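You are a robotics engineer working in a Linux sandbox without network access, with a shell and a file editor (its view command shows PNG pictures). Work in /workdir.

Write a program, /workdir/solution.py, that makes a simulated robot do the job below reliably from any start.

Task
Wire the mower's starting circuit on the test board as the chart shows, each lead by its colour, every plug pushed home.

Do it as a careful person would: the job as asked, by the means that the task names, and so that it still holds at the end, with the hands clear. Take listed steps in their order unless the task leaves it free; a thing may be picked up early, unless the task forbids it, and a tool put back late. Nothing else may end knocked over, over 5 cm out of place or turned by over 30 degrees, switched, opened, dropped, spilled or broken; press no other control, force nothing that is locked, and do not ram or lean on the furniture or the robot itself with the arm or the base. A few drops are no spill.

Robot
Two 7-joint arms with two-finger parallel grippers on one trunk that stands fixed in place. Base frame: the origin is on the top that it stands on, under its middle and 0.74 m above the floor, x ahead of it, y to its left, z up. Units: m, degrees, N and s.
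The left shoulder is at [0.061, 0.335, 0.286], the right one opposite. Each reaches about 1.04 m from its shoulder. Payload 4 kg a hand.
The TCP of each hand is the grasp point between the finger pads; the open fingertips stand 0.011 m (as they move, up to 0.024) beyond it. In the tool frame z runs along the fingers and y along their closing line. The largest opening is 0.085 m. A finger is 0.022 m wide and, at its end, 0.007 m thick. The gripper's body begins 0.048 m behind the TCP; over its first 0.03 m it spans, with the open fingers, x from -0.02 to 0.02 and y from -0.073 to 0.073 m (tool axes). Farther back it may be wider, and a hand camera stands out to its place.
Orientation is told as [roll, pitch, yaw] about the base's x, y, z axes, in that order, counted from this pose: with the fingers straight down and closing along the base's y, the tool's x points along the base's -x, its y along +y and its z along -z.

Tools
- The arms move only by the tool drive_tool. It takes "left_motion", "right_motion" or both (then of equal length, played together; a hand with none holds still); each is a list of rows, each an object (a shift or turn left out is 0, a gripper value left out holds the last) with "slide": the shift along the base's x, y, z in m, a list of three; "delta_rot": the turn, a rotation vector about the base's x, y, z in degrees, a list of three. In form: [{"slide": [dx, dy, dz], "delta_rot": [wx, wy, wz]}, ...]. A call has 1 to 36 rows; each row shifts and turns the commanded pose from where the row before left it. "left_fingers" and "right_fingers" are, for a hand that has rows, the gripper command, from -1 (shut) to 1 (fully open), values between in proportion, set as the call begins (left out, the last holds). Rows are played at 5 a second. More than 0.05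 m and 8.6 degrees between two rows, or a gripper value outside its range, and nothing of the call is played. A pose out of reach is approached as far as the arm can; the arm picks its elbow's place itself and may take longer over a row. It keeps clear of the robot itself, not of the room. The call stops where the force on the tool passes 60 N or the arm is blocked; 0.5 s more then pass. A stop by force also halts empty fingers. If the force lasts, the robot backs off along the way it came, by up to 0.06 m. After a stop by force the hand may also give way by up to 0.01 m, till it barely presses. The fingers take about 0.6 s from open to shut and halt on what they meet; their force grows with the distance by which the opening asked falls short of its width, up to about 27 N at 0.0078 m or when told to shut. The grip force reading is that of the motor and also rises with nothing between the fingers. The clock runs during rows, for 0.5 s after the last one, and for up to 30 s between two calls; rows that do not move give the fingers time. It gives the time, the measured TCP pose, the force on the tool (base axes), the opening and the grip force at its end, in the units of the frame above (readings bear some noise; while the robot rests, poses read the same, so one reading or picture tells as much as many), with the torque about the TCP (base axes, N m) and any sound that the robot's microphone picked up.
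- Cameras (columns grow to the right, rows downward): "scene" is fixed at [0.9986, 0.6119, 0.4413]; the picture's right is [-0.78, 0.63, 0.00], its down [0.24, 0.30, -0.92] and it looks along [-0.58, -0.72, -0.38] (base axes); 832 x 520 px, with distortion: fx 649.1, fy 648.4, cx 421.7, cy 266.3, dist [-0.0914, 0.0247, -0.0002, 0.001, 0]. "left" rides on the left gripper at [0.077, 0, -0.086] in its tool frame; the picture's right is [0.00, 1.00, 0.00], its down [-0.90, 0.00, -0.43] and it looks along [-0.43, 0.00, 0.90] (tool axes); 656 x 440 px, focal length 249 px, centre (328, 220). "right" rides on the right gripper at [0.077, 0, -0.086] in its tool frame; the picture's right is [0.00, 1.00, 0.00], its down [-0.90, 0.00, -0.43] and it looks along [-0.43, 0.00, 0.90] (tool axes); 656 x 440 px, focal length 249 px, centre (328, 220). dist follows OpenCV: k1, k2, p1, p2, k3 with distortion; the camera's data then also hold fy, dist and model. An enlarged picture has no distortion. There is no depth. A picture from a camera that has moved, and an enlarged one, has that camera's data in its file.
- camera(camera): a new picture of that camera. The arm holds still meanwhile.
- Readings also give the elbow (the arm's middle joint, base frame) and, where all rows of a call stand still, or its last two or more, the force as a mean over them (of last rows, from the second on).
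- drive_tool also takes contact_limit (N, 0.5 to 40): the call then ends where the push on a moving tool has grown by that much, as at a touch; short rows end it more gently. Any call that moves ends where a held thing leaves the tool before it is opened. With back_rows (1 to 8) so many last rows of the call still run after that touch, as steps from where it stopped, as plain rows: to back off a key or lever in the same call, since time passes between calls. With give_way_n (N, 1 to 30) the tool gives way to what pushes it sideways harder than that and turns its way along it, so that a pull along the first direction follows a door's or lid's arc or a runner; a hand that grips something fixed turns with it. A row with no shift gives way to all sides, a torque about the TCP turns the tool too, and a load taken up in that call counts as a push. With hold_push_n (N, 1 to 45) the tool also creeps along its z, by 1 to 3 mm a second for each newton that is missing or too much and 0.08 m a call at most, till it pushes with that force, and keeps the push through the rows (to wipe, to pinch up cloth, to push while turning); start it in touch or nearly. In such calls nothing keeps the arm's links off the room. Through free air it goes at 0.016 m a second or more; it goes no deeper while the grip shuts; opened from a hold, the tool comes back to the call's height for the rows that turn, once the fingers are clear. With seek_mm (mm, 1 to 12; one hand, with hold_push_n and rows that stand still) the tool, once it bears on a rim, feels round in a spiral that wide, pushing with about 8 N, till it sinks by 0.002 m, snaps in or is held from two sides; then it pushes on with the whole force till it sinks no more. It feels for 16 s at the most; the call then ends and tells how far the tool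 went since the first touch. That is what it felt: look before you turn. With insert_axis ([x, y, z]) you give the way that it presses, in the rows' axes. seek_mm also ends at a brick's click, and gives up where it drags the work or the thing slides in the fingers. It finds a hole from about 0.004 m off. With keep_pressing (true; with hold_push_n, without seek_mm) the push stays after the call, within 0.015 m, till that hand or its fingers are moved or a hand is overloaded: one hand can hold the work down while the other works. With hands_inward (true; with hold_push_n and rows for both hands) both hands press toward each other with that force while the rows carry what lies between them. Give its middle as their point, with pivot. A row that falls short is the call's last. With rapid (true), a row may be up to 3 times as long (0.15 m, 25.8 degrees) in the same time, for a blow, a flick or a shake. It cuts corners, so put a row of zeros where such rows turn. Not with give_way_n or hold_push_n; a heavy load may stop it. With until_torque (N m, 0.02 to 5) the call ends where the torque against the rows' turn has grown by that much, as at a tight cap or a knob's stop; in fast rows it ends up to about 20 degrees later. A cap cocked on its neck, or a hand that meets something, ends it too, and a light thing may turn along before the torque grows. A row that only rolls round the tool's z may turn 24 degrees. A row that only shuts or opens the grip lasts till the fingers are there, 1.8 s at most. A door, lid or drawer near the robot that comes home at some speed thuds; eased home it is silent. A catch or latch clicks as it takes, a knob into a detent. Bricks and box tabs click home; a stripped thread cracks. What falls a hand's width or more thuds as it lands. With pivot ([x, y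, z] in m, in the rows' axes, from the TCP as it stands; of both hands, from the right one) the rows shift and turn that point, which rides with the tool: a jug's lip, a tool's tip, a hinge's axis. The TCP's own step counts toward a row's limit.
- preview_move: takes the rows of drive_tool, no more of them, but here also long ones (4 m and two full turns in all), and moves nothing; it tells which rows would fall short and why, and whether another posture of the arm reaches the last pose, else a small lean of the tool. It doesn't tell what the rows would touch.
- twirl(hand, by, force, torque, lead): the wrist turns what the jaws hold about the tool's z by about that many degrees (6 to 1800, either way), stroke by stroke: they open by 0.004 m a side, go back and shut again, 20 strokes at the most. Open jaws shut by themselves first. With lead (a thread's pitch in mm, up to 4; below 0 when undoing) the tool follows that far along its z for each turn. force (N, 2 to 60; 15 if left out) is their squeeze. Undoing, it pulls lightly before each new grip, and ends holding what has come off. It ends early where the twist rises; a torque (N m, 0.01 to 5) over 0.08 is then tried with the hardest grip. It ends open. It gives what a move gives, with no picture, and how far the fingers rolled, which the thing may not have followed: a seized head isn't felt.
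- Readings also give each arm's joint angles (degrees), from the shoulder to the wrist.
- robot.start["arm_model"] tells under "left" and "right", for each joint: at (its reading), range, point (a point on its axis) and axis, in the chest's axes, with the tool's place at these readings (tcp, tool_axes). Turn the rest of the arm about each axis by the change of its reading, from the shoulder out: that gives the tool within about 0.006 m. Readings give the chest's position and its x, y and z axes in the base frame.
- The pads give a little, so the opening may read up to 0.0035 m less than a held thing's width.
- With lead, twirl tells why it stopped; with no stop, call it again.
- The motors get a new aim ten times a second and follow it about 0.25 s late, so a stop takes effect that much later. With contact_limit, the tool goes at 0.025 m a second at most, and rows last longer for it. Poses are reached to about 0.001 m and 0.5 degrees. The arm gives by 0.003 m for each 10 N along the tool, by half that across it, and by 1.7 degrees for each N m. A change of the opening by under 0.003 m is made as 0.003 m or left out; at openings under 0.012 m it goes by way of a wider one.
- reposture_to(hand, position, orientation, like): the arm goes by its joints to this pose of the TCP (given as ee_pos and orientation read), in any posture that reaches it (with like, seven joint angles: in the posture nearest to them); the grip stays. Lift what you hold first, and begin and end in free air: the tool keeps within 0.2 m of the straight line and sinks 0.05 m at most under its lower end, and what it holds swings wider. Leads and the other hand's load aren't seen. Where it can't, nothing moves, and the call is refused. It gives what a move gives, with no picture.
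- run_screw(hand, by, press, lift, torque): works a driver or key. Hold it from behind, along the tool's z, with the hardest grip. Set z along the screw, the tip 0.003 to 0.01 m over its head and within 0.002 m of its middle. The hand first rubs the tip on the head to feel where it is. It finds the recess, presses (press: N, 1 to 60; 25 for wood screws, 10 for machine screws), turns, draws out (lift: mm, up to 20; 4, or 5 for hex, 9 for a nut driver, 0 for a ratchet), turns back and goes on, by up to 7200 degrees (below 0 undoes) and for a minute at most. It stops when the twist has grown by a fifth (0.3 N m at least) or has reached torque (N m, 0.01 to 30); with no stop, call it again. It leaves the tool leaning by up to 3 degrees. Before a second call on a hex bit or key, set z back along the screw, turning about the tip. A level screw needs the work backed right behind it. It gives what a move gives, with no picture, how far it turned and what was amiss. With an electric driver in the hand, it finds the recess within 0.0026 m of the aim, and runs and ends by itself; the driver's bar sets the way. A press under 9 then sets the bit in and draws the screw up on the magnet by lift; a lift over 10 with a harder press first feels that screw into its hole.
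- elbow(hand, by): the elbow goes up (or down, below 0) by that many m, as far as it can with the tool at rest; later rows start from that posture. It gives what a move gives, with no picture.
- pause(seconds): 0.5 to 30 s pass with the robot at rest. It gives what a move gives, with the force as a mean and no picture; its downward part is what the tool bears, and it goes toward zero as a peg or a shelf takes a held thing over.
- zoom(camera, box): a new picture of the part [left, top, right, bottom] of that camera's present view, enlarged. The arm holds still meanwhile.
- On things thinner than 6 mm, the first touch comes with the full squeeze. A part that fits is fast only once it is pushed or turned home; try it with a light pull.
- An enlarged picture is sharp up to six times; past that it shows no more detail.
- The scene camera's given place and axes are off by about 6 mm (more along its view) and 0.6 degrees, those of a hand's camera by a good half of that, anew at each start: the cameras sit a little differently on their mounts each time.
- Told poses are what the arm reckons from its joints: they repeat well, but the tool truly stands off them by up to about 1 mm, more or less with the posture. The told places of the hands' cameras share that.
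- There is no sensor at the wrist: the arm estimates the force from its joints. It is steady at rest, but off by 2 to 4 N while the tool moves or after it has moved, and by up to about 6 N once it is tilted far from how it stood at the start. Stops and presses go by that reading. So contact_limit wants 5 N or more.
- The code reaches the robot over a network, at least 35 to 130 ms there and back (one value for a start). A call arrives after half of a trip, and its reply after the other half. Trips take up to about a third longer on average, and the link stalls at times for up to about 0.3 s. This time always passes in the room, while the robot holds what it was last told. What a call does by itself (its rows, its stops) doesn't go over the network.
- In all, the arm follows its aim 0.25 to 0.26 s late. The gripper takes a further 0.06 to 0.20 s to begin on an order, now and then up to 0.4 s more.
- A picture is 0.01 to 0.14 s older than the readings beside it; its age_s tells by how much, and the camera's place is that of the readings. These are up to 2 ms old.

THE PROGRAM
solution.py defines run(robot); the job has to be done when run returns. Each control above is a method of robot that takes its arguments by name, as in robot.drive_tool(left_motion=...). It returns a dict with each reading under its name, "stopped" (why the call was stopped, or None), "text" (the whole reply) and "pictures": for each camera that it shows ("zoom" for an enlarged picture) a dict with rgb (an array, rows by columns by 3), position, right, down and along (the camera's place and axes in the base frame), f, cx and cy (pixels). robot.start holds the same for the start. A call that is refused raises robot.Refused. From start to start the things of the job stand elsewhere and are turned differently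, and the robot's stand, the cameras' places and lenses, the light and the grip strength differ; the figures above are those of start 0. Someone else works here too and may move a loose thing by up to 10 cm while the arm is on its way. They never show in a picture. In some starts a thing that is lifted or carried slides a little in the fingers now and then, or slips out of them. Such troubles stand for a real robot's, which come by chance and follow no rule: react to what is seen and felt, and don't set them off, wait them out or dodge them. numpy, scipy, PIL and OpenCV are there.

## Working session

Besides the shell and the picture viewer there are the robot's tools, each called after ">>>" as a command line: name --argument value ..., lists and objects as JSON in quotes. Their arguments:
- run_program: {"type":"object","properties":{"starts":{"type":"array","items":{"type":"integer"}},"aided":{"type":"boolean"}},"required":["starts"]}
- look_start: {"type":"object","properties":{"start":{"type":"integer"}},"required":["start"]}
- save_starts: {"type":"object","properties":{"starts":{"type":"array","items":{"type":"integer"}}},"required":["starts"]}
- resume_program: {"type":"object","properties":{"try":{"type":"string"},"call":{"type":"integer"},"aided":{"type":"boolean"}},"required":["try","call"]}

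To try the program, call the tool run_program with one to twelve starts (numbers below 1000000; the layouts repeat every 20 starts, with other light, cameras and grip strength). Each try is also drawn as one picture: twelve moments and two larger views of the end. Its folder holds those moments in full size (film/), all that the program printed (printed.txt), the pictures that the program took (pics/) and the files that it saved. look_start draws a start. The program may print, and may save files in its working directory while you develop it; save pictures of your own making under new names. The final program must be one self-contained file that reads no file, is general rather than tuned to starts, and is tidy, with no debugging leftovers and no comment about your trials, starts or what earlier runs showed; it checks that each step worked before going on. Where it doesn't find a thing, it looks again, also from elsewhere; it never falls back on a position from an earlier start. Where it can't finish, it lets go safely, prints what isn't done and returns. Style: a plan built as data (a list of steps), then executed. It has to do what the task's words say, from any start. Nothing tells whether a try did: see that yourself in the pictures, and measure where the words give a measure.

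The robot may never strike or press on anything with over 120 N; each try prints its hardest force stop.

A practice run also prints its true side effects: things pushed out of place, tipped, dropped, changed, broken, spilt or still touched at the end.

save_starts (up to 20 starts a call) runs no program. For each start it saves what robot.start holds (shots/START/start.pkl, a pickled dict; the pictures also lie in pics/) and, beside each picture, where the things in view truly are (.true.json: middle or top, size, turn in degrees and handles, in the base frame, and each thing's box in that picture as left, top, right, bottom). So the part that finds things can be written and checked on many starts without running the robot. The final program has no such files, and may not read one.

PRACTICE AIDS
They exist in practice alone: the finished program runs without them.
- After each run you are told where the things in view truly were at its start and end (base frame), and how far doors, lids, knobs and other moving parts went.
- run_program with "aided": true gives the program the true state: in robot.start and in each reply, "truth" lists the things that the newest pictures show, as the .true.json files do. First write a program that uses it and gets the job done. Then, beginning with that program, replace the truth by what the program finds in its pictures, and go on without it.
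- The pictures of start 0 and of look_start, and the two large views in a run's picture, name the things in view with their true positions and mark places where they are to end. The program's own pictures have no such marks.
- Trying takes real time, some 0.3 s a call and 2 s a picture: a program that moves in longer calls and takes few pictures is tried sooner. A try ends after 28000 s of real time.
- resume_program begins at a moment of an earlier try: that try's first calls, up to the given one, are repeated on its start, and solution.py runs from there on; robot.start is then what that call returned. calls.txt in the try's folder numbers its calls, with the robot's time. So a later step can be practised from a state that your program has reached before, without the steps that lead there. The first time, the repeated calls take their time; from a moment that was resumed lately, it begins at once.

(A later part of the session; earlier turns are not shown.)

```bash
cd /workdir; cat src/d_rig.py src/e_plan.py
```

```text
# ---------------------------------------------------------------------------------------------
# Moving and looking
# ---------------------------------------------------------------------------------------------

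class Rig:
    """The robot, with what it last told and what is known of its cameras and its room."""

    def __init__(self, robot):
        self.robot, self.told = robot, dict(robot.start)
        self.arms = {hand: Arm(robot.start, hand) for hand in HANDS}
        self.room = Room(self.arms)
        self.mounts = {hand: np.zeros(6) for hand in HANDS}
        self.random = np.random.default_rng(0)
        self.lenses = {}  # each hand's camera, placed in the tool's frame
        for hand in HANDS:
            picture, (position, rotation) = robot.start["pictures"][hand], self.pose(hand)
            self.lenses[hand] = {**picture, "position": (picture["position"] - position) @ rotation,
                                 **{name: picture[name] @ rotation for name in ("right", "down", "along")}}

    def call(self, name, **arguments):
        try:
            reply = getattr(self.robot, name)(**arguments)
        except self.robot.Refused as refusal:
            raise Trouble(f"{name} was refused: {refusal}") from refusal
        self.told.update(reply)
        return reply

    def pose(self, hand):
        turn = Rotation.from_euler("xyz", self.told[f"{hand}_orientation"], degrees=True)
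        return np.array(self.told[f"{hand}_ee_pos"]), turn.as_matrix() * [-1, 1, -1]

    def joints(self, hand):
        return np.radians(self.told[f"{hand}_joint angles"])

    def opening(self, hand):
        return self.told[f"{hand}_opening"]

    def force(self, hand):
        return np.array(self.told[f"{hand}_ft_force"])

    # ---- straight moves ----

    def drive(self, hand, poses, step=0.02, opening=None, **options):
        """Moves the tool straight through these poses, by at most step a row."""
        (position, rotation), rows = self.pose(hand), []
        for goal, aim in poses:
            shift, turn = goal - position, Rotation.from_matrix(aim @ rotation.T).as_rotvec(degrees=True)
            count = int(max(np.linalg.norm(shift) / step, np.linalg.norm(turn) / 7)) + 1
            rows += [{"slide": (shift / count).tolist(), "delta_rot": (turn / count).tolist()}] * count
            position, rotation = goal, aim
        if opening is not None:
            options[f"{hand}_fingers"] = opening / 0.0425 - 1
        for first in range(0, len(rows), 36):
            reply = self.call("drive_tool", **{f"{hand}_motion": rows[first:first + 36]}, **options)
            if reply["stopped"]:
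                break
        return reply

    def settle(self, hand, pose):
        """Brings the tool to this pose from above, and makes good what it then misses by."""
        position, rotation = pose
        self.drive(hand, [(position + 0.002 * UP, rotation), pose], step=0.004)
        for _ in range(2):
            if np.linalg.norm((self.pose(hand)[0] - position)[:2]) > 0.0005:
                self.drive(hand, [pose])
        note("   settle mm", 1000 * (self.pose(hand)[0] - position))

    def shift(self, hand, by, **options):
        position, rotation = self.pose(hand)
        return self.drive(hand, [(position + by, rotation)], **options)

    def set_fingers(self, hand, opening):
        return self.call("drive_tool", **{f"{hand}_motion": [{}] * 3, f"{hand}_fingers": opening / 0.0425 - 1})

    # ---- moves by the joints ----

    def hop(self, hand, joints):
        """A short move by the joints."""
        position, rotation, _, _ = self.arms[hand].forward(joints)
        orientation = Rotation.from_matrix(rotation * [-1, 1, -1]).as_euler("xyz", degrees=True)
        reply = self.call("reposture_to", hand=hand, position=position.tolist(), orientation=orientation.tolist(),
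                          like=np.degrees(joints).tolist())
        if reply["stopped"] or np.linalg.norm(self.pose(hand)[0] - position) > 0.01:
            raise Trouble(f"the {hand} arm didn't get there ({reply['stopped']})")

    def travel(self, hand, goal):
        """Takes the empty hand to these joint angles by a way that keeps high and clear of things."""
        arm, start, room = self.arms[hand], self.joints(hand), copy.copy(self.room)
        if np.abs(goal - start).max() < DEG:
            return
        room.arms = {name: self.arms[name].capsules(self.joints(name)) for name in HANDS}
        balls, times = hand_balls(self.opening(hand)), np.linspace(0, 1, 51)
        straight, bulge = start + times[:, None] * (goal - start), np.interp(times, [0, 0.12, 0.88, 1], [0, 1, 1, 0])

        def costs(detours):
            ways = straight + bulge[:, None] * detours[:, None]
            position, rotation, pivots, _ = arm.forward(ways)
            lowest = (carried(position, rotation, balls[:, :3])[..., 2] - balls[:, 3]).min(-1)
            cost = room.hand_cost(hand, position, rotation, balls, 0.03) + 0.2 * arm.strain(ways)
            cost += room.link_cost(hand, arm.shoulder, pivots[..., 3, :], pivots[..., 5, :])
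            cost += (np.maximum(0.2 - lowest, 0) / 0.12) ** 2
            cost = np.where(np.cumprod(np.isinf(cost), 1), 3, np.minimum(cost, 1e4))  # a tight start may be left
            return cost.mean(1) + 0.3 * np.linalg.norm(detours, axis=1) + 0.1 * detours.any(1)

        detours = self.random.normal(size=(90, 7)) * self.random.uniform(0, 0.6, (90, 1))
        detours[:5] = np.outer([0, 0.1, 0.2, 0.35, 0.5], [0, -1, 0, 0, 0, 0.5, 0])
        for spread in (0.15, 0.06, 0):
            cost = costs(detours)
            best = detours[np.argsort(cost)[:4]]
            detours = np.r_[best, np.repeat(best, 10, 0) + self.random.normal(size=(40, 7)) * spread]
        if cost.min() > 100:
            raise Trouble(f"no clear way for the {hand} arm")
        way = straight + bulge[:, None] * best[0]
        corners = way[[0, 6, 44, 50]] if best[0].any() else way[[0, 50]]
        for a, b in zip(corners, corners[1:]):
            count = int(np.max(np.abs(b - a) * [1, 1, 1, 1, 0.8, 0.8, 0.4]) / (40 * DEG)) + 1
            for joints in np.linspace(a, b, count + 1)[1:]:
                self.hop(hand, joints)

    def park(self, hand):
        if np.abs(self.joints(hand) - self.arms[hand].rest).max() > 10 * DEG:
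            self.travel(hand, self.arms[hand].rest)

    def go(self, hand, goal):
        """Brings this hand to the joint angles, with the other one out of its way."""
        self.park(other(hand))
        self.travel(hand, goal)

    def rate(self, hand, position, rotation, cost, start=None, effort=0.0):
        """For ways of the tool (poses along the second axis) with costs so far: their costs with the
        arm's share, and the joint angles along each. effort weighs the move from start to the first pose."""
        arm, chosen = self.arms[hand], np.isfinite(cost)
        cost, result = cost.copy(), np.zeros(position.shape[:2] + (7,))
        if not chosen.any():
            return cost, result
        joints, elbow, wrist = arm.postures(position[chosen], rotation[chosen])
        toll = arm.strain(joints) + np.tile(self.room.link_cost(hand, arm.shoulder, elbow, wrist) + 0.3 * SWIVELS ** 2, 2)
        toll /= np.sqrt(position.shape[1])
        total, links = toll[:, 0], []
        if start is not None:
            total = total + effort * np.linalg.norm((joints[:, 0] - start) * JOINT_WEIGHTS, axis=-1)
        for k in range(1, position.shape[1]):
            change = joints[:, k, :, None] - joints[:, k - 1, None]
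            steps = total[:, None] + 0.5 * ((change * JOINT_WEIGHTS) ** 2).sum(-1)
            steps[np.abs(change).max(-1) > 70 * DEG] = np.inf
            links.append(steps.argmin(-1))
            total = steps.min(-1) + toll[:, k]
        rows, picks = np.arange(len(total)), [total.argmin(1)]
        for link in links[::-1]:
            picks.insert(0, link[rows, picks[0]])
        cost[chosen] += total.min(1)
        result[chosen] = joints[rows[:, None], np.arange(len(picks)), np.array(picks).T]
        return cost, result

    # ---- pictures ----

    def lens_shows(self, hand, points):
        """Which of the points the hand's camera would show now."""
        (position, rotation), lens = self.pose(hand), View(self.lenses[hand], self.mounts[hand])
        lens.cover_with(hand_balls(self.opening(hand)))
        return lens.shows((points - position) @ rotation)

    def picture(self, hand, points=None, margin=0.0):
        """A picture from the hand's camera; with points, one enlarged on them and a margin in metres."""
        position, rotation = self.pose(hand)
        if points is None:
            picture = self.call("camera", camera=hand)["pictures"][hand]
        else:
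            lens, local = View(self.lenses[hand], self.mounts[hand]), (np.atleast_2d(points) - position) @ rotation
            pixels = np.clip(lens.project(local), 0, lens.size)
            margin = margin * lens.focal[0] / np.linalg.norm(local.mean(0) - lens.eye)
            size = lens.size * np.clip(((np.ptp(pixels, axis=0) + 2 * margin) / lens.size).max(), 1 / 6, 1)
            corner = np.clip((pixels.min(0) + pixels.max(0) - size) / 2, 0, lens.size - size)
            picture = self.call("zoom", camera=hand, box=np.r_[corner, corner + size].tolist())["pictures"]["zoom"]
        view, balls = View(picture, self.mounts[hand]), hand_balls(self.opening(hand))
        balls[:, :3] = carried(position, rotation, balls[:, :3])
        links = self.room.posts + [link for name in HANDS for link in self.arms[name].capsules(self.joints(name))[:2]]
        view.cover_with(np.concatenate([balls] + [np.linspace([*a, r], [*b, r], 16) for a, b, r in links]))
        return view

    def look_at(self, points, distance, hands=HANDS, toward=UP, unlike=()):
        """Puts a hand's camera where it sees the points from about that far and from that side, turned
        well away from the rotations in unlike. Tells which hand."""
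        slants = np.r_[[[0, 0]], grid(np.radians([15, 30, 45]), np.arange(8) * 45 * DEG)]
        slant, side, roll = np.c_[np.repeat(slants, 12, 0), np.tile(np.arange(12) * 30 * DEG, len(slants))].T
        facing = spin(2, bearing(toward)) @ spin(1, np.arccos(toward[2])) @ spin(2, side) @ spin(1, slant)
        rotation = facing @ spin(2, roll - side) @ spin(1, -10 * DEG) @ DOWNWARD  # the fingers hide the picture's foot
        eyes = points.mean(0) + distance * facing[..., 2]
        base = 2.5 * slant ** 2
        if self.room.board is not None:
            base += 4 * np.array([hidden_by_board(self.room.board, eye, points).mean() for eye in eyes])
        for earlier in unlike:
            base += 3 * np.maximum(1.5 - Rotation.from_matrix(rotation @ earlier.T).magnitude(), 0)
        sights, options = points + np.linspace(0.15, 0.9, 8)[:, None, None, None] * (eyes[:, None] - points), []
        for hand in hands:
            lens, balls = View(self.lenses[hand], self.mounts[hand]), hand_balls(self.opening(hand))
            position = eyes - turned(rotation, lens.eye)
            pixels = lens.project((points - position[:, None]) @ rotation)
            cost = base + 4 * np.mean(~lens.inside(pixels, 8) | (pixels[..., 1] > 0.54 * lens.size[1]), 1)
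            hidden = (self.room.tall_things(sights, hand) < 0.012).any(0)
            cost += 5 * hidden.mean(1)
            cost += self.room.hand_cost(hand, position, rotation, balls, 0.04)
            cost += (np.maximum(0.2 - position[:, 2], 0) / 0.05) ** 2
            cost, joints = self.rate(hand, position[:, None], rotation[:, None], cost, self.joints(hand), 0.25)
            for i in cheapest(cost, 60):
                own = [segment_distance(sights[:, i], a, b) < r + 0.012 for a, b, r in self.arms[hand].capsules(joints[i, 0])[:2]]
                options.append((cost[i] + 5 * np.mean(np.any(own, (0, 1)) & ~hidden[i]), hand, joints[i, 0]))
        if not options:
            raise Trouble("no arm can look there")
        _, hand, joints = min(options, key=lambda option: option[0])
        self.go(hand, joints)
        return hand


# ---------------------------------------------------------------------------------------------
# Planning how to handle a plug. A state is seven numbers: the held plug's middle, its yaw, its
# pitch (pin down) and the grip: the hand's lean over the cord, and its roll, which is 0 with the
# camera toward the pin and pi with the camera toward the cord. A way is a row of states.
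# ---------------------------------------------------------------------------------------------

UPRIGHT_GRIPS = np.radians([(41, 0), (48, 0), (15, 180), (23, 180), (30, 180), (37, 180)])  # these reach a socket
LYING_GRIPS = np.r_[UPRIGHT_GRIPS, np.radians([(-25, 0), (0, 0), (25, 0), (-40, 180), (-20, 180), (0, 180)])]
PRESSING_GRIPS = np.radians([(60, 180), (45, 180), (30, 180), (20, 180), (60, 0), (45, 0)])
HOVER = 0.012  # the pin's height over a socket while the camera lines it up
GRIPPED = 3  # a move's first states lead up to the plug; at this one it is gripped, at the next one lifted
Move = namedtuple("Move", "cost hand states joints")
NO_MOVE = Move(np.inf, None, None, None)


def plug_frames(states):
    return spin(2, states[..., 3]) @ spin(1, states[..., 4])


def tool_poses(states):
    """The tool's positions and rotations. The pads' lowest corners reach just past the plug's axis."""
    frame, lean = plug_frames(states), states[..., 5]
    rotation = frame @ spin(1, -lean) @ DOWNWARD @ spin(2, states[..., 6])
    ahead = np.sign(lean) * (0.009 - PAD_HALF * np.cos(lean))
    height = PAD_HALF * np.abs(np.sin(lean)) + 0.001 - PLUG_RADIUS
    tip = states[..., :3] + ahead[..., None] * frame[..., 0] + height[..., None] * frame[..., 2]
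    return tip - rotation @ FINGERTIP, rotation


def state_of(plug):
    return np.r_[plug.middle, bearing(plug.axis), -np.arcsin(plug.axis[2]), 0, 0]


def upright(hole):
    return np.r_[hole + UP * PLUG_FACE, 0, np.pi / 2, 0, 0]


def stands_up(state):
    return state[4] > 60 * DEG


def moved(states, by):
    return states + np.concatenate([by, np.zeros(np.shape(by)[:-1] + (4,))], -1)


def raised(states, height):
    return moved(states, height * UP)


def tail(states):
    """Where the cord can begin to bend."""
    return states[..., :3] - 0.05 * plug_frames(states)[..., 0]


def carry(starts, ends, hanging):
    """Ways from each start to each end, turning either way where the turn is wide. They pass at several heights;
    with hanging, so high that the lead hangs free and then comes to lie behind the plug.
    Gives the ways and, for each, which start and end it joins."""
    rises = [0.0] if hanging else [0.01, 0.05, 0.1]
    pairs = grid(np.arange(len(starts)), np.arange(len(ends)), np.arange(len(rises)), [0, 1])
    first, last = starts[pairs[:, 0]], ends[pairs[:, 1]].copy()
    turn = wrap(last[:, 3] - first[:, 3])
    turn -= 2 * np.pi * np.sign(turn) * pairs[:, 3]
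    last[:, 3] = first[:, 3] + turn
    t = np.linspace(0, 1, 10 if hanging else 8)
    ways = first[:, None] + t[:, None] * (last - first)[:, None]
    if hanging:
        share = np.array([0, 0, 0, 0.1, 0.5, 0.9, 1, 1, 1, 1])
        behind = np.array([0, 0, 0, 0, 0.07, 0.14, 0.14, 0.1, 0.04, 0])[:, None] * heading(last[:, None, 3])[..., :2]
        ways[:, 1:-1, 2] = [0.2, 0.32, 0.44, 0.48, 0.44, 0.32, 0.22, 0.12]
    else:
        share, behind = np.clip(1.3 * t - 0.15, 0, 1), 0
        level = np.maximum(first[:, 2], last[:, 2]) + np.take(rises, pairs[:, 2])
        ways[:, 1:-1, 2] = level[:, None]
        ways[:, 1, 2] = np.minimum(level, first[:, 2] + 0.09)
    ways[..., :2] = first[:, None, :2] + share[:, None] * (last - first)[:, None, :2] - behind
    kept = (pairs[:, 3] == 0) | ((np.abs(turn) > np.pi) & (np.abs(turn) < 240 * DEG))
    return ways[kept], pairs[kept, 0], pairs[kept, 1]


def best_move(moves):
    return min([NO_MOVE, *moves], key=lambda move: move.cost)


class Planner:
    """Plans the moves of one plug of a lead, given the state of its other plug, if that is known.
    whim is how much chance has a say, so that a move that failed isn't simply made again."""

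    def __init__(self, rig, table, colour, length, partner, whim):
        self.rig, self.room, self.table, self.colour = rig, rig.room, table, colour
        self.length, self.partner, self.whim = length, partner, whim
        self.anchored = partner is not None and stands_up(partner)

    def chance(self, count):
        return self.rig.random.uniform(0, self.whim, count)

    def shortfall(self, states):
        """By how much the cord is too short to reach to these states without pulling."""
        if self.partner is None:
            return np.full(states.shape[:-1], -1.0)
        return np.linalg.norm(tail(states) - tail(self.partner), axis=-1) + 0.11 - self.length

    def trailing(self, state):
        """Where a plug that lies in this state may be expected once its partner is in its socket."""
        away = (state - self.partner)[:3] * [1, 1, 0]
        reach = np.sqrt((self.length - 0.085) ** 2 - (self.partner[2] + 0.04) ** 2) - 0.03
        middle = self.partner[:2] + unit(away)[:2] * min(np.linalg.norm(away), reach)
        return np.r_[middle, PLUG_RADIUS, bearing(2 * unit(away) + heading(state[3])), 0, 0, 0]

    def rate(self, hand, ways, cost=0.0, start=None):
        """The ways' costs with the hand's, the arm's and the cord's share, and the joint angles along them."""
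        shortfall = self.shortfall(ways).max(1)
        cost = cost + (2 * crowding(0.02 - shortfall, 0.05) if self.anchored else 8 * np.maximum(shortfall, 0))
        position, rotation = tool_poses(ways)
        feasible = np.isfinite(cost)
        nearness = self.room.hand_cost(hand, position[feasible], rotation[feasible], hand_balls(OPEN))
        cost[feasible] += nearness.max(1) + nearness.mean(1)
        return self.rig.rate(hand, position, rotation, cost, start, 0.03)

    def approach(self, states):
        """Ways up to a plug: to one that stands, along the fingers; to one that lies, by two places that give
        the camera a clear sight of it, then over it and down."""
        if stands_up(states[0]):
            back = np.array([0.06, 0.055, 0.03, 0])[:, None] * tool_poses(states)[1][:, None, :, 2]
            return moved(states[:, None], np.outer([0.06, 0.01, 0, 0], UP) - back)
        aside = heading(states[:, 3] + np.pi / 2)
        aside *= 0.035 * np.sign((aside[:, :2] * (states[:, :2] - self.room.board[:2])).sum(1))[:, None]
        over = moved(states, 0.065 * UP - 0.0175 * (1 + np.cos(states[:, 6:])) * heading(states[:, 3]))
        return np.stack([moved(over, aside), over, raised(states, 0.04), states], 1)

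    def carry_cost(self, ways):
        """The cost of twisting the cord and of passing close over the board."""
        inner = ways[:, 1:-1]
        ends = inner[..., None, :3] + np.outer([0, PLUG_TIP], [1, 0, 0]) @ transposed(plug_frames(inner))
        clearance = self.room.low_things(ends).min((1, 2)) - PLUG_RADIUS
        return 0.15 * (ways[:, -1, 3] - ways[:, 0, 3]) ** 2 + 2 * crowding(clearance - 0.005, 0.03)

    def grips(self, hand, state, grips, count, seating=False):
        """The best few states of the hand at the plug in this state, their own costs and their whole costs.
        With seating, the hand brings the plug there; else it comes to take it."""
        turns = np.arange(24) * 15 * DEG if stands_up(state) else span(14 * DEG, 7 * DEG)
        turn = np.tile(turns, len(grips))
        states = np.c_[state[:5] + np.outer(turn, np.eye(5)[3]), np.repeat(grips, len(turns), 0)]
        costs = self.chance(len(states))
        if not stands_up(state):
            costs += 8 * turn ** 2 + 0.3 * np.abs(states[:, 5])
        elif self.partner is not None:  # the cord should leave away from the hand
            costs += 0.8 * np.maximum(np.cos(turn - bearing(self.partner[:3] - state[:3])) + 0.2, 0) ** 2
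        ways = np.stack([raised(states, 0.05), states], 1) if seating else self.approach(states)
        totals = self.rate(hand, ways, costs)[0]
        best = cheapest(totals, count)
        return states[best], costs[best], totals[best]

    def seats(self, hand, socket, grip, count):
        return self.grips(hand, upright(self.room.socket(socket)), [grip], count, seating=True)

    def best_way(self, hand, starts, ends, drop, cost=0.0, hanging=False):
        """The best move that takes the plug at one of the starts and brings it down by drop to one of the ends."""
        (starts, start_costs), (ends, end_costs) = starts[:2], ends[:2]
        if not len(starts) or not len(ends):
            return NO_MOVE
        ways, first, last = carry(raised(starts, 0.04), raised(ends, drop), hanging)
        costs = cost + start_costs[first] + end_costs[last] + self.carry_cost(ways)
        ways = np.concatenate([self.approach(starts[first]), ways, raised(ways[:, -1:], -drop)], 1)
        costs, joints = self.rate(hand, ways, costs, self.rig.joints(hand))
        return Move(costs.min(), hand, ways[costs.argmin()], joints[costs.argmin()])

    def to_socket(self, state, socket):
        """The best move of the plug from this state straight into the socket."""
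        moves, drop = [], PLUG_TIP - PLUG_FACE + HOVER + 0.015
        for hand in HANDS:
            for grip in UPRIGHT_GRIPS:
                starts = self.grips(hand, state, [grip], 2)
                if len(starts[0]):
                    cost = 3 * (grip[0] - 30 * DEG) ** 2  # a level hand pushes poorly
                    moves.append(self.best_way(hand, starts, self.seats(hand, socket, grip, 10), drop, cost))
        return best_move(moves)

    def to_standing(self, socket):
        """The best move of an empty hand up to the plug in this socket, for pushing it."""
        moves = []
        for hand in HANDS:
            states, costs, _ = self.grips(hand, upright(self.room.socket(socket)), PRESSING_GRIPS, 20)
            if len(states):
                ways = self.approach(states)
                costs, joints = self.rate(hand, ways, costs + 2 * (states[:, 5] - 55 * DEG) ** 2, self.rig.joints(hand))
                moves.append(Move(costs.min(), hand, ways[costs.argmin()], joints[costs.argmin()]))
        return best_move(moves)

    def ease(self, state, socket):
        """A quick guess at the cost of the best move from this state straight into the socket."""
        costs = [np.inf]
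        for hand in HANDS:
            for grip in UPRIGHT_GRIPS:
                start, end = self.grips(hand, state, [grip], 1)[2], self.seats(hand, socket, grip, 1)[2]
                costs += list(start + end) if len(start) and len(end) else []
        return min(costs)

    def onward(self, spots, socket):
        """For each spot, the cost of going on from there into the socket, also if the plug turns a little."""
        costs = np.full(len(spots), np.inf)
        for hand in HANDS:
            for grip in UPRIGHT_GRIPS:
                seat = self.seats(hand, socket, grip, 1)[2]
                if len(seat):
                    gripped = np.c_[spots[:, :5], np.tile(grip, (len(spots), 1))][:, None]
                    gripped = gripped + np.outer([-12 * DEG, 0, 12 * DEG], np.eye(7)[3])
                    costs = np.minimum(costs, self.rate(hand, gripped)[0] + seat)
        return costs

    def bare_spots(self, yaws):
        """States of the plug on bare table, with these yaws."""
        places = placed(self.room.board, grid(span(0.2, 0.02), span(0.6, 0.02), [PLUG_RADIUS]))
        places = places[self.table.free_round(places, self.colour) > 0.02]
        return np.c_[np.repeat(places, len(yaws), 0), np.tile(grid(yaws, [0], [0], [0]), (len(places), 1))]

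    def room_along(self, spots, distances):
        """How far the table is bare round the plug's line, at these distances ahead of it."""
        points = spots[:, None, :3] + np.array(distances)[:, None] * heading(spots[:, 3:4])
        return self.table.free_round(points, self.colour).min(1)

    def to_spot(self, state, socket):
        """The best move of the plug to a spot, with its cord at ease, from where it can go into the socket."""
        spots = self.bare_spots(span(45 * DEG, 15 * DEG))
        costs = 2 * spots[:, 3] ** 2 + 2 * np.linalg.norm(spots[:, :3] - state[:3], axis=1)
        spots[:, 3] += bearing(spots[:, :3] - (state if self.partner is None else self.partner)[:3])
        costs += 2 * crowding(self.room_along(spots, [-0.04, -0.015, 0.015]) - 0.012, 0.035)
        shortfall = self.shortfall(spots)
        costs += 10 * np.abs(shortfall + 0.02) + (crowding(0.005 - shortfall, 0.01) if self.anchored else 0)
        best = cheapest(costs, 1000)
        return self.lay(state, spots[best], costs[best] + self.onward(spots[best], socket))

    def lay_out(self, state, sockets):
        """The best move that lifts the whole lead by this plug and lays it out on bare table."""
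        spots = self.bare_spots(np.arange(24) * 15 * DEG)
        costs = 6 * crowding(self.room_along(spots, np.linspace(-0.24, 0.03, 10)) - 0.01, 0.07)
        best = cheapest(costs, 1500)
        spots, costs, onward = spots[best], costs[best], 8
        far_ends = spots[:, :3] - 0.18 * heading(spots[:, 3])
        for socket in sockets:
            distance = np.linalg.norm(far_ends - self.room.socket(socket), axis=1)
            onward = np.minimum(onward, 0.5 * self.onward(spots, socket) + 20 * np.maximum(distance - 0.22, 0))
        return self.lay(state, spots, costs + onward, hanging=True)

    def lay(self, state, spots, costs, hanging=False):
        """The best move of the plug from this state to one of the spots, which have these costs."""
        best, left, moves = [], costs + self.chance(len(costs)), []
        while len(best) < 40 and np.isfinite(left).any():  # the cheapest spots that differ from one another
            best.append(left.argmin())
            change = spots - spots[best[-1]]
            left[(np.linalg.norm(change[:, :2], axis=1) < 0.03) & (np.abs(wrap(change[:, 3])) < 25 * DEG)] = np.inf
        for hand in HANDS if best else ():
            starts = self.grips(hand, state, UPRIGHT_GRIPS if stands_up(state) else LYING_GRIPS, 8)
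            for start, cost in zip(*starts[:2]):
                ends = np.c_[spots[best, :5], np.tile(start[5:], (len(best), 1))]
                few = cheapest(self.rate(hand, ends[:, None], costs[best])[0], 8)
                moves.append(self.best_way(hand, (start[None], cost[None]), (ends[few], costs[best][few]), 0.04, 0, hanging))
        return best_move(moves)
```

```bash
cd /workdir; cat src/e_touch.py
```

```text
# ---------------------------------------------------------------------------------------------
# Handling a plug
# ---------------------------------------------------------------------------------------------

# Where the pin is tried: the plug may have turned in the fingers by so many steps, or be so many steps aside.
PECKS = np.array([(0, 0), (1, 0), (-1, 0), (0, 1), (0, -1), (2, 0), (-2, 0), (3, 0), (-3, 0),
                  (1.3, 1), (1.3, -1), (-1.3, 1), (-1.3, -1), (4, 0), (-4, 0)]) * [2.8 * DEG, 0.0016]
# The pin's round that pushes a cord off a socket: away from the hand, and aside.
SWEEP = np.array([(0, 0), (14, 0), (7, 10), (-10, 10), (-22, 0), (-10, -10), (7, -10), (14, 0)]) * 0.001
SHOULDER = 0.0307  # fingers that bear on a plug's shoulder come lower than this over the socket once it is home


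class Grasp:
    """One hand's work on one plug, along a planned move."""

    def __init__(self, rig, move, colour):
        self.rig, self.room, self.move, self.hand, self.colour = rig, rig.room, move, move.hand, colour
        self.held = None  # the plug in the tool's frame
        self.trail = []  # the joint angles by which it has been carried
        self.near = False  # whether the fingers may be round a plug

    def plug(self):
        position, rotation = self.rig.pose(self.hand)
        return Plug(self.held.score, position + rotation @ self.held.middle, rotation @ self.held.axis)

    def picture(self, plug, margin):
        return self.rig.picture(self.hand, plug_ends(plug), margin)

    def is_clear(self, pose):
        return np.isfinite(self.room.hand_cost(self.hand, *pose, hand_balls(OPEN)))

    # ---- taking it ----

    def reach(self):
        """Brings the open fingers round the plug, and gives the plug."""
        rig, states = self.rig, self.move.states
        rig.go(self.hand, self.move.joints[0])
        plug = Plug(0, states[GRIPPED, :3], plug_frames(states[GRIPPED])[:, 0])
        if stands_up(states[GRIPPED]):
            self.near = True
            rig.drive(self.hand, [tool_poses(state) for state in states[1:GRIPPED]])
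            if rig.drive(self.hand, [tool_poses(states[GRIPPED])], step=0.003, contact_limit=12)["stopped"]:
                raise Trouble("something is in the way to its plug")
            return plug
        plug, self.near = self.look_closely(plug), True
        return plug if self.descend(self.state_at(plug)) < 0.0025 else self.plough(plug)

    def look_closely(self, expected):
        """Measures the lying plug from two places close by."""
        views = [self.picture(expected, 0.025)]
        self.rig.drive(self.hand, [tool_poses(self.move.states[1])])
        views.append(self.picture(expected, 0.025))
        spotted = [plug for view in views for plug in spot_near(view, self.colour, self.room.board, expected.middle, 0.012, 1)
                   if plug.axis @ expected.axis > 0.85 and plug.score > 0.56]
        plugs = [fit_plug(views, self.colour, plug, spin(2, bearing(plug.axis)), (0.004, 0.0015, 0.003, 0.1, 0.12))
                 for plug in spotted + [expected]]
        plug = max(plugs, key=lambda plug: plug.score - 8 * np.linalg.norm(plug.middle - expected.middle))
        note("close", [round(float(p.score), 2) for p in spotted], round(plug.score, 2), 1000 * (plug.middle - expected.middle))
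        if plug.score < (0.22 if spotted else 0.5):
            raise Stuck("its plug isn't where it was seen")
        dev_compare(self, "lying", plug)
        return plug

    def state_at(self, plug):
        """The planned grip, fitted to the plug as it was measured."""
        planned, state = self.move.states[GRIPPED], state_of(plug)
        yaw = state[3] + np.clip(wrap(planned[3] - state[3]), -14 * DEG, 14 * DEG)
        return np.r_[state[:2], max(state[2], PLUG_RADIUS), yaw, np.clip(state[4], -0.2, 0.2), planned[5:]]

    def descend(self, state):
        """Lowers the hand into this state, and tells how high above it the fingers were stopped."""
        self.rig.drive(self.hand, [tool_poses(raised(state, height)) for height in (0.025, 0.016)])
        self.rig.drive(self.hand, [tool_poses(state)], step=0.0015, contact_limit=7)
        gap = (self.rig.pose(self.hand)[0] - tool_poses(state)[0])[2]
        note("   gap mm", 1000 * gap)
        return gap

    def plough(self, plug):
        """Where something lies close beside the plug: sets the fingers down further along and pushes it aside."""
        rig, hand, state = self.rig, self.hand, self.state_at(plug)
        for along in (0.028, 0.05, -0.04):
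            landing = moved(state, along * heading(state[3]))
            if self.is_clear(tool_poses(landing)):
                rig.shift(hand, 0.015 * UP)
                if self.descend(landing) < 0.0025:
                    rig.drive(hand, [tool_poses(raised(state, 0.001))], step=0.002, contact_limit=10)
                    plug = fit_plug([self.picture(plug, 0.015)], self.colour, plug, plug_frames(state), (0.005, 0.002, 0.001, 0.1, 0.03))
                    dev_compare(self, "ploughed", plug)
                    rig.drive(hand, [tool_poses(self.state_at(plug))], step=0.002, contact_limit=7)
                    return plug
        rig.shift(hand, 0.015 * UP)
        if self.descend(state) > 0.005:
            raise Stuck("there is no room for the fingers beside its plug")
        return plug

    def take(self):
        """Grips the plug and lifts it."""
        rig, hand, plug = self.rig, self.hand, self.reach()
        rig.set_fingers(hand, 0.0)
        if rig.opening(hand) > 0.0135:  # a cord lies alongside: grip above it
            rig.set_fingers(hand, OPEN)
            rig.shift(hand, 0.0035 * UP)
            rig.set_fingers(hand, 0.0)
        if abs(rig.opening(hand) - 0.0118) > 0.0017:
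            raise Stuck(f"the fingers shut to {rig.opening(hand):.4f} m, which isn't a plug alone")
        position, rotation = rig.pose(hand)
        in_plane = np.array([1, 0, 1])
        self.held = Plug(plug.score, (plug.middle - position) @ rotation * in_plane, unit(plug.axis @ rotation * in_plane))
        rig.shift(hand, UP * 0.04, step=0.005)
        self.trail = [rig.joints(hand)]
        self.measure()

    def check_hold(self):
        if self.rig.opening(self.hand) < 0.009:
            self.held = None
            raise Trouble("its plug slipped out of the fingers")

    def measure(self):
        """Makes sure of the plug in the fingers and measures how it sits there."""
        self.check_hold()
        (position, rotation), plug = self.rig.pose(self.hand), self.plug()
        views, frame = [self.picture(plug, 0.01)], np.c_[plug.axis, rotation[:, 1], np.cross(plug.axis, rotation[:, 1])]
        kept = fit_plug(views, self.colour, plug, frame, (0.001, 0.0003, 0.0006, 0.008, 0.035))
        slid = fit_plug(views, self.colour, plug, frame, (0.003, 0.0004, 0.002, 0.015, 0.15))
        dev_compare(self, "prior", plug)
        dev_compare(self, "kept", kept)
        dev_compare(self, "slid", slid)
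        plug = slid if slid.score > kept.score + 0.04 else kept
        self.held = Plug(plug.score, (plug.middle - position) @ rotation, plug.axis @ rotation)

    # ---- carrying it ----

    def carry(self):
        """Carries the plug along the move, short of its last state."""
        for joints in self.move.joints[GRIPPED + 2:-1]:
            self.rig.hop(self.hand, joints)
            self.trail.append(joints)
            self.check_hold()

    def pose_for(self, middle, axis):
        """The tool's pose, turned least from its present one, that puts the held plug there."""
        rotation = self.rig.pose(self.hand)[1]
        rotation = Rotation.align_vectors(axis, rotation @ self.held.axis)[0].as_matrix() @ rotation
        return middle - rotation @ self.held.middle, rotation

    def lower(self, state):
        """Lowers the plug, from just above, into this state or till it touches."""
        position, rotation = tool_poses(state)
        self.rig.drive(self.hand, [(position + 0.015 * UP, rotation)])
        self.rig.drive(self.hand, [(position + 0.001 * UP, rotation)], step=0.0015, contact_limit=7)
        self.held = None

    def put_back(self):
        """Takes the plug back the way it came; where that fails, sets it down where it is."""
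        try:
            self.rig.shift(self.hand, 0.02 * UP)
            for joints in self.trail[::-1]:
                self.rig.hop(self.hand, joints)
            self.lower(self.move.states[GRIPPED])
        except Trouble:
            self.rig.shift(self.hand, -UP * (self.plug().middle[2] - PLUG_RADIUS), step=0.005, contact_limit=7)

    def let_go(self):
        """Puts back what the hand still holds, opens the fingers and draws them back."""
        rig, hand = self.rig, self.hand
        if self.held is not None:
            self.put_back()
        if self.near:
            self.held, self.near = None, False
            rig.set_fingers(hand, OPEN)
            position, rotation = rig.pose(hand)
            poses = [(position - back * rotation[:, 2] + 0.01 * UP, rotation) for back in (0.03, 0.05, 0.07)]
            poses = poses[:1] + [pose for pose in poses[1:] if self.is_clear(pose)]
            rig.drive(hand, poses + [(poses[-1][0] + 0.05 * UP, rotation)], step=0.008)

    # ---- plugging it in ----

    def depth(self, hole):
        return (hole - plug_ends(self.plug())[1])[2]

    def push(self, force):
        return self.rig.shift(self.hand, -UP * 0.034, step=0.001, contact_limit=force)

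    def sight_hole(self, socket):
        """Holds the plug upright over the socket; gives where the camera shows its hole, and how well, up to 1."""
        hole = self.room.socket(socket)
        self.rig.drive(self.hand, [self.pose_for(hole + UP * (PLUG_TIP + HOVER), -UP)])
        seen, score = find_socket(self.rig.picture(self.hand, hole, 0.015), hole)
        note("socket", round(score, 2), 1000 * (seen - hole))
        return (seen if score > 0.3 else hole), score

    def sweep(self, hole):
        """Pushes aside, with the pin, a cord that may lie on the socket."""
        rig, hand = self.rig, self.hand
        position, rotation = self.pose_for(hole + UP * (PLUG_TIP + 0.0015), -UP)
        places = position + SWEEP @ [unit(rotation[:, 2] * [1, 1, 0]), rotation[:, 1]]
        rig.drive(hand, [(places[0], rotation)], step=0.002, contact_limit=6)
        rig.drive(hand, [(place, rotation) for place in places if self.is_clear((place, rotation))], step=0.004, contact_limit=8)
        rig.shift(hand, HOVER * UP)
        self.measure()

    def insert(self, socket, sweep):
        """Lines the plug up over the socket and feels for the hole till the pin is in it. Gives where that was."""
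        rig, hand = self.rig, self.hand
        self.measure()
        hole, score = self.sight_hole(socket)
        if sweep:
            self.sweep(hole)
            hole, score = self.sight_hole(socket)
        aside, measured = rig.pose(hand)[1][:, 1], self.held
        for turn, offset in PECKS:
            axis = spin(1, turn) @ measured.axis
            self.held = measured._replace(middle=measured.middle + 0.006 * (axis - measured.axis), axis=axis)
            rig.settle(hand, self.pose_for(hole + offset * aside + UP * (PLUG_TIP + 0.003), -UP))
            rig.shift(hand, -UP * 0.01, step=0.0008, contact_limit=7)
            touch = self.depth(hole)
            note("peck", round(turn / DEG), offset, "depth", 1000 * touch)
            if touch > 0.003:
                reply = self.push(15)
                depth = self.depth(hole)
                note("push 15", 1000 * depth, rig.opening(hand), reply.get("heard"))
                if depth > max(0.0072, touch + 0.0015) or "snap" in str(reply.get("heard")):
                    place, self.held = self.plug().middle, None
                    return np.r_[(place[:2] + hole[:2]) / 2, self.room.socket(socket)[2]]
            self.check_hold()
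            rig.shift(hand, UP * (0.003 + max(self.depth(hole), 0)), step=0.004)
            if touch > 0.003:
                self.held = measured
                self.measure()
                measured = self.held
        raise Trouble(f"the hole of {socket} wasn't found")

    def push_home(self, hole):
        """Pushes the plug that stands in the hole by its shoulder. Tells "home", "proud" or, with no plug there, "gone"."""
        rig, hand, rotation = self.rig, self.hand, self.rig.pose(self.hand)[1]
        corner = FINGERTIP - [PAD_HALF * np.sign(rotation[2, 0]), 0, 0]  # the pads' lowest corner
        for reach, force in ((0.002, 34), (0.003, 40)):
            neck = hole + UP * (PLUG_FACE + 0.0185) + reach * unit(rotation[:, 2] * [1, 1, 0])
            rig.set_fingers(hand, OPEN)
            rig.settle(hand, (neck - rotation @ corner, rotation))
            rig.set_fingers(hand, 0.0)
            if rig.opening(hand) < 0.002:
                note("no neck")
                return "gone"
            pinch = rig.opening(hand)
            reply = self.push(force)
            height = (carried(*rig.pose(hand), corner[None])[0] - hole)[2]
            note("shoulder", force, "tilt", round(np.arcsin(-rotation[2, 2]) / DEG), pinch, rig.opening(hand), "h", 1000 * height, reply.get("heard"))
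            if 0.025 < height < SHOULDER:
                return "home"
        return "proud"
```

```bash
cd /workdir; cat src/f_job.py src/g_run.py
```

```text
# ---------------------------------------------------------------------------------------------
# The job
# ---------------------------------------------------------------------------------------------

AREAS = [  # where plugs are sought, as corners in the board's frame: left, right, middle, far left, far right
    ((-0.2, 0.17), (0.25, 0.52)), ((-0.2, -0.52), (0.25, -0.17)), ((-0.2, -0.2), (0.25, 0.2)),
    ((-0.2, 0.5), (0.25, 0.74)), ((-0.2, -0.74), (0.25, -0.5))]
SURE = 0.62  # the least score of a plug in an enlarged picture


def distinct(plugs, least):
    """Of the plugs with at least this score, the best one at each place, the surest first."""
    kept = []
    for plug in sorted(plugs, key=lambda plug: -plug.score):
        if plug.score > least and all(np.linalg.norm(plug.middle - better.middle) > 0.01 for better in kept):
            kept.append(plug)
    return kept


class Job:
    """The steps of the job and what they have found out."""

    def __init__(self, robot):
        self.rig = Rig(robot)
        self.room = self.rig.room
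        self.stations = []  # what the hands' cameras saw of the labels
        self.wiring = {}  # colour: its two sockets
        self.table = None
        self.sightings = {colour: [] for colour in COLOURS}  # where each lead's loose plugs were last seen
        self.failures = dict.fromkeys(COLOURS, 0)
        self.proud = set()  # the sockets whose plugs may not be home
        self.blocked = set()  # the sockets where something has kept a plug from going home

    def raise_hands(self):
        for hand in HANDS:
            self.rig.shift(hand, UP * max(0.0, 0.34 - self.rig.pose(hand)[0][2]), step=0.03, opening=OPEN)

    def find_board(self):
        """Guesses from the scene camera where the board is and makes sure of it from above."""
        rig = self.rig
        for attempt in range(2):
            scene = View(rig.call("camera", camera="scene")["pictures"]["scene"])
            for _, guess in guess_board(scene):
                place = placed(guess, grid([-0.13, 0.13], [-0.25, 0.25], [0.05]))
                try:
                    hand = rig.look_at(place, 0.42)
                except Trouble:
                    continue
                board, score = match_board(rig.picture(hand, place, 0.08), guess)
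                note("board", guess, board, score)
                if score > 0.5:
                    self.room.board = board
                    return
            for hand in HANDS:
                rig.park(hand)
        raise Trouble("the board wasn't found")

    def study_chart(self):
        """Finds the chart behind the board and reads which sockets each lead joins."""
        rig, room, seen, rotations = self.rig, self.room, {}, []
        near = np.r_[placed(room.board, [-0.2, 0, 0])[:2], room.board[2]]
        for attempt in range(7):
            places = grid([-0.3, 0, 0.3], [0, 0.15, 0.3])
            if seen:
                unread = [place for name, place in CHART_TERMINALS.items() if name not in seen]
                places = np.r_[places * [0.6, 1], np.resize(unread or places, (27, 2)) + np.tile(span(0.02, 0.02), 9)[:, None]]
            facing = spin(2, near[2]) @ spin(1, 45 * DEG) @ UP
            hand = rig.look_at(placed(near, on_chart(*places.T)), 0.5, toward=facing, unlike=rotations[-2:] if attempt > 1 else [])
            rotations.append(rig.pose(hand)[1])
            chart, score = find_chart(rig.picture(hand), near, (0.12, 0.25), 20 * DEG, 0.005)
            note("chart", near, chart, score)
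            if score < 0.35 and not seen:
                continue
            near = chart if score > 0.35 else near
            view = rig.picture(hand, placed(near, on_chart(*grid([-0.21, 0.21], [0, 0.3]).T)), 0.02)
            near = find_chart(view, near, (0.018, 0.03), 4 * DEG, 0.002)[0]
            seen.update(read_chart(view, near))
            room.chart = near if seen else None
            wiring = {colour: [name for name in seen if seen[name] == colour] for colour in COLOURS}
            note(room.chart, len(seen))
            if all(len(sockets) == 2 for sockets in wiring.values()):
                self.wiring = wiring
                return
        raise Trouble("the chart couldn't be read")

    def calibrate_camera(self, hand):
        """Measures the sockets' labels from several sides, which gives the board's pose and the camera's mount."""
        rig, room, rotations = self.rig, self.room, []
        halves = [[name for name in SOCKETS if SOCKETS[name][1] * side > 0] for side in (1, -1)]
        own = placed(room.board, [SOCKETS[name] for name in halves[HANDS.index(hand)]])
        for side in np.radians([0, 90, 180, 270, 45, 225, 315]):
            rig.look_at(own, 0.23, [hand], unit(heading(side) + 1.7 * UP), rotations[-2:])
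            rotations.append(rig.pose(hand)[1])
            pictures = []
            for names in halves:
                labels = placed(room.board, label_edges(names)[0])
                if rig.lens_shows(hand, labels).mean() > 0.6:
                    view = rig.picture(hand, labels, 0.02)
                    board, score = match_near(view, room.board, names)
                    note("labels", hand, score, board - room.board)
                    if score > 0.5:
                        pictures.append((view, measure_labels(view, board)))
            if pictures:
                self.stations.append((hand, pictures))
            if sum(name == hand for name, _ in self.stations) >= 4:
                board, mounts, _ = calibrate(room.board, rig.mounts, self.stations)
                self.stations = [(name, [(view, measure_labels(view, board, 0.001)) for view, _ in pictures])
                                 for name, pictures in self.stations]
                room.board, rig.mounts, miss = calibrate(board, mounts, self.stations)
                note("calibrated", room.board, rig.mounts, miss)
                if miss < 0.5:
                    return
        raise Trouble(f"the {hand} camera couldn't be calibrated")

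    # ---- finding a lead ----

    def search(self, low, high, colours, toward=UP):
        """Looks at the table between two corners in the board's frame and gives the plugs there, by colour."""
        rig, room, spotted = self.rig, self.room, {colour: [] for colour in colours}
        place = placed(room.board, grid(*np.linspace(low, high, 4).T, [0.0]))
        hand = rig.look_at(place[room.tall_things(place, "left") > 0], 0.38, toward=toward)
        view = rig.picture(hand)
        steep = np.linalg.norm((self.table.points - view.eye)[..., :2], axis=-1) < 1.3 * view.eye[2]
        self.table.update(view, room.in_sight(view, hand, self.table.points) & steep)
        counts = np.ceil(np.subtract(high, low) / 0.25)
        size = np.subtract(high, low) / counts
        for corner in low + size * grid(*map(np.arange, counts)):
            points = raster(room.board, corner - 0.04, corner + size + 0.04, 0.001)
            view = rig.picture(hand, points[::20, ::20].reshape(-1, 3), 0.015)
            allowed = np.zeros(points.shape[:2], bool)
            inner = points[35:-35, 35:-35]
            allowed[35:-35, 35:-35] = room.in_sight(view, hand, inner) & (inner[..., 2] < 0.02)
            for colour in colours:
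                spotted[colour] += spot_plugs(view, colour, points, allowed, 4)
        return {colour: distinct([self.confirm(hand, colour, plug) for plug in distinct(plugs, 0.52)[:4]], SURE)
                for colour, plugs in spotted.items()}

    def confirm(self, hand, colour, plug):
        """The plug that was spotted, as an enlarged picture shows it."""
        view = self.rig.picture(hand, plug.middle, 0.05)
        spotted = spot_near(view, colour, self.room.board, plug.middle, 0.008, 1)[0]
        fitted = fit_plug([view], colour, spotted, spin(2, bearing(spotted.axis)), (0.002, 0.001, 0.0005, 0.08, 0.04))
        dev_found(self, colour, plug, spotted, fitted)
        return fitted._replace(score=spotted.score if fitted.score > 0.2 else 0.0)

    def survey_table(self):
        """Maps the table on both sides of the board and notes where the leads lie."""
        self.table = Table(self.room.board)
        for low, high in AREAS[:2]:
            for colour, plugs in self.search(low, high, COLOURS).items():
                self.sightings[colour] = distinct(self.sightings[colour] + plugs, SURE)[:2]

    def locate(self, colour, attempt):
        """The lead's loose plugs, as far as they are found: sought where they were last seen and then all round."""
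        anchors, areas, plugs = [self.room.socket(name) for name in self.seated(colour)], list(AREAS), []
        centres = anchors + [plug.middle for plug in self.sightings[colour]]
        if centres:
            centre = relative(self.room.board, np.array(centres))[:, :2].mean(0)
            areas = [area for area in areas if box_distance(centre, *area) < (0.25 if anchors else 1)]
            areas.sort(key=lambda area: box_distance(centre, *area))
        if self.sightings[colour]:
            seen = relative(self.room.board, np.array(centres[len(anchors):]))[:, :2].mean(0)
            areas.insert(0, (seen - 0.12, seen + 0.12))
        for low, high in areas:
            toward = unit(UP + 0.5 * min(attempt, 1) * heading(self.room.board[2] + 2.2 * (attempt - 1)))
            try:
                plugs = distinct(plugs + self.search(low, high, [colour], toward)[colour], SURE)
            except Trouble:
                continue
            ends = anchors or [plug.middle for plug in plugs[:1]]
            plugs = [plug for plug in plugs if np.linalg.norm(plug.middle - ends[0]) < self.length(colour)]
            plugs = plugs[:2 - len(anchors)]
            if len(plugs + anchors) == 2:
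                break
        if not plugs:
            raise Stuck("no loose plug of it was found")
        self.sightings[colour] = plugs
        return plugs

    # ---- wiring ----

    def seated(self, colour):
        return [name for name in self.wiring[colour] if name in self.room.plugged]

    def length(self, colour):
        return np.linalg.norm(np.subtract(*[SOCKETS[name] for name in self.wiring[colour]])) + LEAD_SPARE

    def planner(self, colour, partner):
        return Planner(self.rig, self.table, colour, self.length(colour), partner, min(0.6 * self.failures[colour], 2.5))

    def partner_of(self, colour, socket):
        """The state of the lead's plug in its other socket, if it is there."""
        return next((upright(self.room.socket(name)) for name in self.seated(colour) if name != socket), None)

    @contextmanager
    def grasp(self, move, colour):
        """A hand's work on a plug, which ends with the plug set down and the hand clear, come what may."""
        if move.hand is None:
            raise Stuck("no way was found to handle its plug")
        note("move", move.hand, round(move.cost, 1), dev_state(move.states[GRIPPED]), dev_state(move.states[-1]))
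        grasp = Grasp(self.rig, move, colour)
        try:
            yield grasp
        finally:
            grasp.let_go()

    def wire(self, colour):
        """Puts both plugs of this lead home in their sockets. Where a plug stays out of reach, it lays the lead out anew."""
        stuck = 0
        for _ in range(12):
            dev_checkpoint(self)
            try:
                if self.proud & set(self.wiring[colour]):
                    self.mend(colour, (self.proud & set(self.wiring[colour])).pop())
                elif len(self.seated(colour)) == 2:
                    return
                elif stuck >= 2:
                    stuck = 0
                    self.lay_out(colour)
                else:
                    self.advance(colour, self.locate(colour, self.failures[colour]))
                    stuck = 0
            except Trouble as trouble:
                print(f"{colour} lead: {trouble}")
                note("TROUBLE", trouble)
                self.failures[colour] += 1
                stuck += isinstance(trouble, Stuck)
        raise Trouble("it took too many attempts")

    def tasks(self, colour, plugs):
        """What could be done next: a plug's state, its socket, its planner and the cost of what that leaves to do."""
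        free = [name for name in self.wiring[colour] if name not in self.room.plugged]
        if len(free) == 1:
            return [(state_of(plugs[0]), free[0], self.planner(colour, self.partner_of(colour, free[0])), 0.0)]
        tasks = []
        for plug, mate in zip(plugs, plugs[::-1]):
            for socket, last in (free, free[::-1]):
                later = self.planner(colour, upright(self.room.socket(socket)))
                rest = later.trailing(state_of(mate))
                dragged = np.linalg.norm(rest[:3] - mate.middle)
                gap = box_distance(relative(self.room.board, rest[:3]), *BOARD_BOXES[0][:2])
                cost = min(later.ease(rest, last), 5) + 15 * dragged + 12 * crowding(max(gap - 0.02, 0), 0.05)
                planner = self.planner(colour, None if mate is plug else state_of(mate))
                tasks.append((state_of(plug), socket, planner, cost + planner.chance(1)[0]))
        return sorted(tasks, key=lambda task: task[3])

    def advance(self, colour, plugs):
        """Puts one more plug of the lead into its socket, or lays it where that can be done."""
        least, move, socket = np.inf, NO_MOVE, None
        tasks = self.tasks(colour, plugs)
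        for direct, toll, floor in ((True, 0.0, 1.0), (False, 1.0, 4.5)):
            for state, name, planner, later in tasks:
                if later + floor < least:
                    option = planner.to_socket(state, name) if direct else planner.to_spot(state, name)
                    note("   option", name, direct, round(later, 1), round(option.cost, 1), option.hand)
                    if option.cost + later + toll < least:
                        least, move, socket = option.cost + later + toll, option, name if direct else None
        with self.grasp(move, colour) as grasp:
            grasp.take()
            grasp.carry()
            if socket is None:
                self.lay_down(grasp)
            else:
                self.seat(grasp, socket, grasp.insert(socket, socket in self.blocked))
        dev_seated(self, grasp, socket)

    def lay_down(self, grasp):
        end = grasp.move.states[-1]
        grasp.lower(end)
        self.sightings[grasp.colour] = [Plug(1, end[:3] - back * heading(end[3]), heading(end[3])) for back in (0, 0.1)]

    def seat(self, grasp, socket, hole):
        """Pushes home the plug that the hand is at, and notes how it then stands."""
        self.room.plugged.add(socket)
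        self.proud.add(socket)
        outcome = grasp.push_home(hole)
        if outcome != "home":
            raise Trouble(f"its plug in {socket} is {outcome}")
        self.proud.remove(socket)

    def mend(self, colour, socket):
        """Pushes again, from a better side, a plug that may not be home. If that doesn't do, it draws the plug out."""
        self.room.plugged.discard(socket)
        move, outcome = self.planner(colour, self.partner_of(colour, socket)).to_standing(socket), "proud"
        try:
            with self.grasp(move, colour) as grasp:
                grasp.reach()
                outcome = grasp.push_home(self.room.socket(socket))
            if outcome == "proud":
                self.blocked.add(socket)
                self.draw_out(colour, socket)
                outcome = "gone"
        finally:
            if outcome != "gone":
                self.room.plugged.add(socket)
            if outcome != "proud":
                self.proud.discard(socket)

    def draw_out(self, colour, socket):
        """Pulls the plug out of this socket and lays it on the table, with the whole lead if that is loose."""
        state, planner = upright(self.room.socket(socket)), self.planner(colour, self.partner_of(colour, socket))
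        self.room.plugged.discard(socket)
        move = planner.to_spot(state, socket) if planner.anchored else planner.lay_out(state, self.wiring[colour])
        try:
            with self.grasp(move, colour) as grasp:
                grasp.take()
                grasp.carry()
                self.lay_down(grasp)
        except Trouble:
            self.room.plugged.add(socket)
            self.proud.add(socket)
            raise

    def lay_out(self, colour):
        """Lifts the whole lead by a plug that can be reached and lays it out on bare table."""
        for socket in self.seated(colour):
            return self.draw_out(colour, socket)
        plugs, planner = self.locate(colour, self.failures[colour]), self.planner(colour, None)
        with self.grasp(best_move(planner.lay_out(state_of(plug), self.wiring[colour]) for plug in plugs), colour) as grasp:
            grasp.take()
            grasp.carry()
            self.lay_down(grasp)

    def inspect(self):
        """Looks at every plug from the front, and doubts those that no picture shows home."""
        rig, room = self.rig, self.room
        doubted = {name: colour for colour in COLOURS for name in self.wiring[colour]}
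        for side in np.radians([0, 40, -40]):
            homes = {name: Plug(0, room.socket(name) + UP * PLUG_FACE, -UP) for name in doubted}
            toward = unit(heading(room.board[2] + side) + 0.7 * UP)
            hand = rig.look_at(np.array([home.middle for home in homes.values()]), 0.33, toward=toward)
            for name, home in homes.items():
                view = rig.picture(hand, plug_ends(home), 0.02)
                plug = fit_plug([view], doubted[name], home, np.eye(3)[:, [2, 0, 1]], (0.003, 0.0007, 0.0007, 0.02, 0.02))
                dev_inspect(self, view, name, doubted[name], home, plug)

    def park(self):
        for hand in HANDS:
            self.rig.park(hand)


PLAN = [
    ("raise the hands", Job.raise_hands),
    ("find the board", Job.find_board),
    ("read the chart", Job.study_chart),
    ("calibrate the left camera", Job.calibrate_camera, "left"),
    ("calibrate the right camera", Job.calibrate_camera, "right"),
    ("survey the table", Job.survey_table),
    *[(f"wire the {colour} lead", Job.wire, colour) for colour in COLOURS],
    ("inspect the plugs", Job.inspect),
    ("park the hands", Job.park),
]


def run(robot):
    job = Job(robot)
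    for what, step, *arguments in PLAN:
        step(job, *arguments)
```

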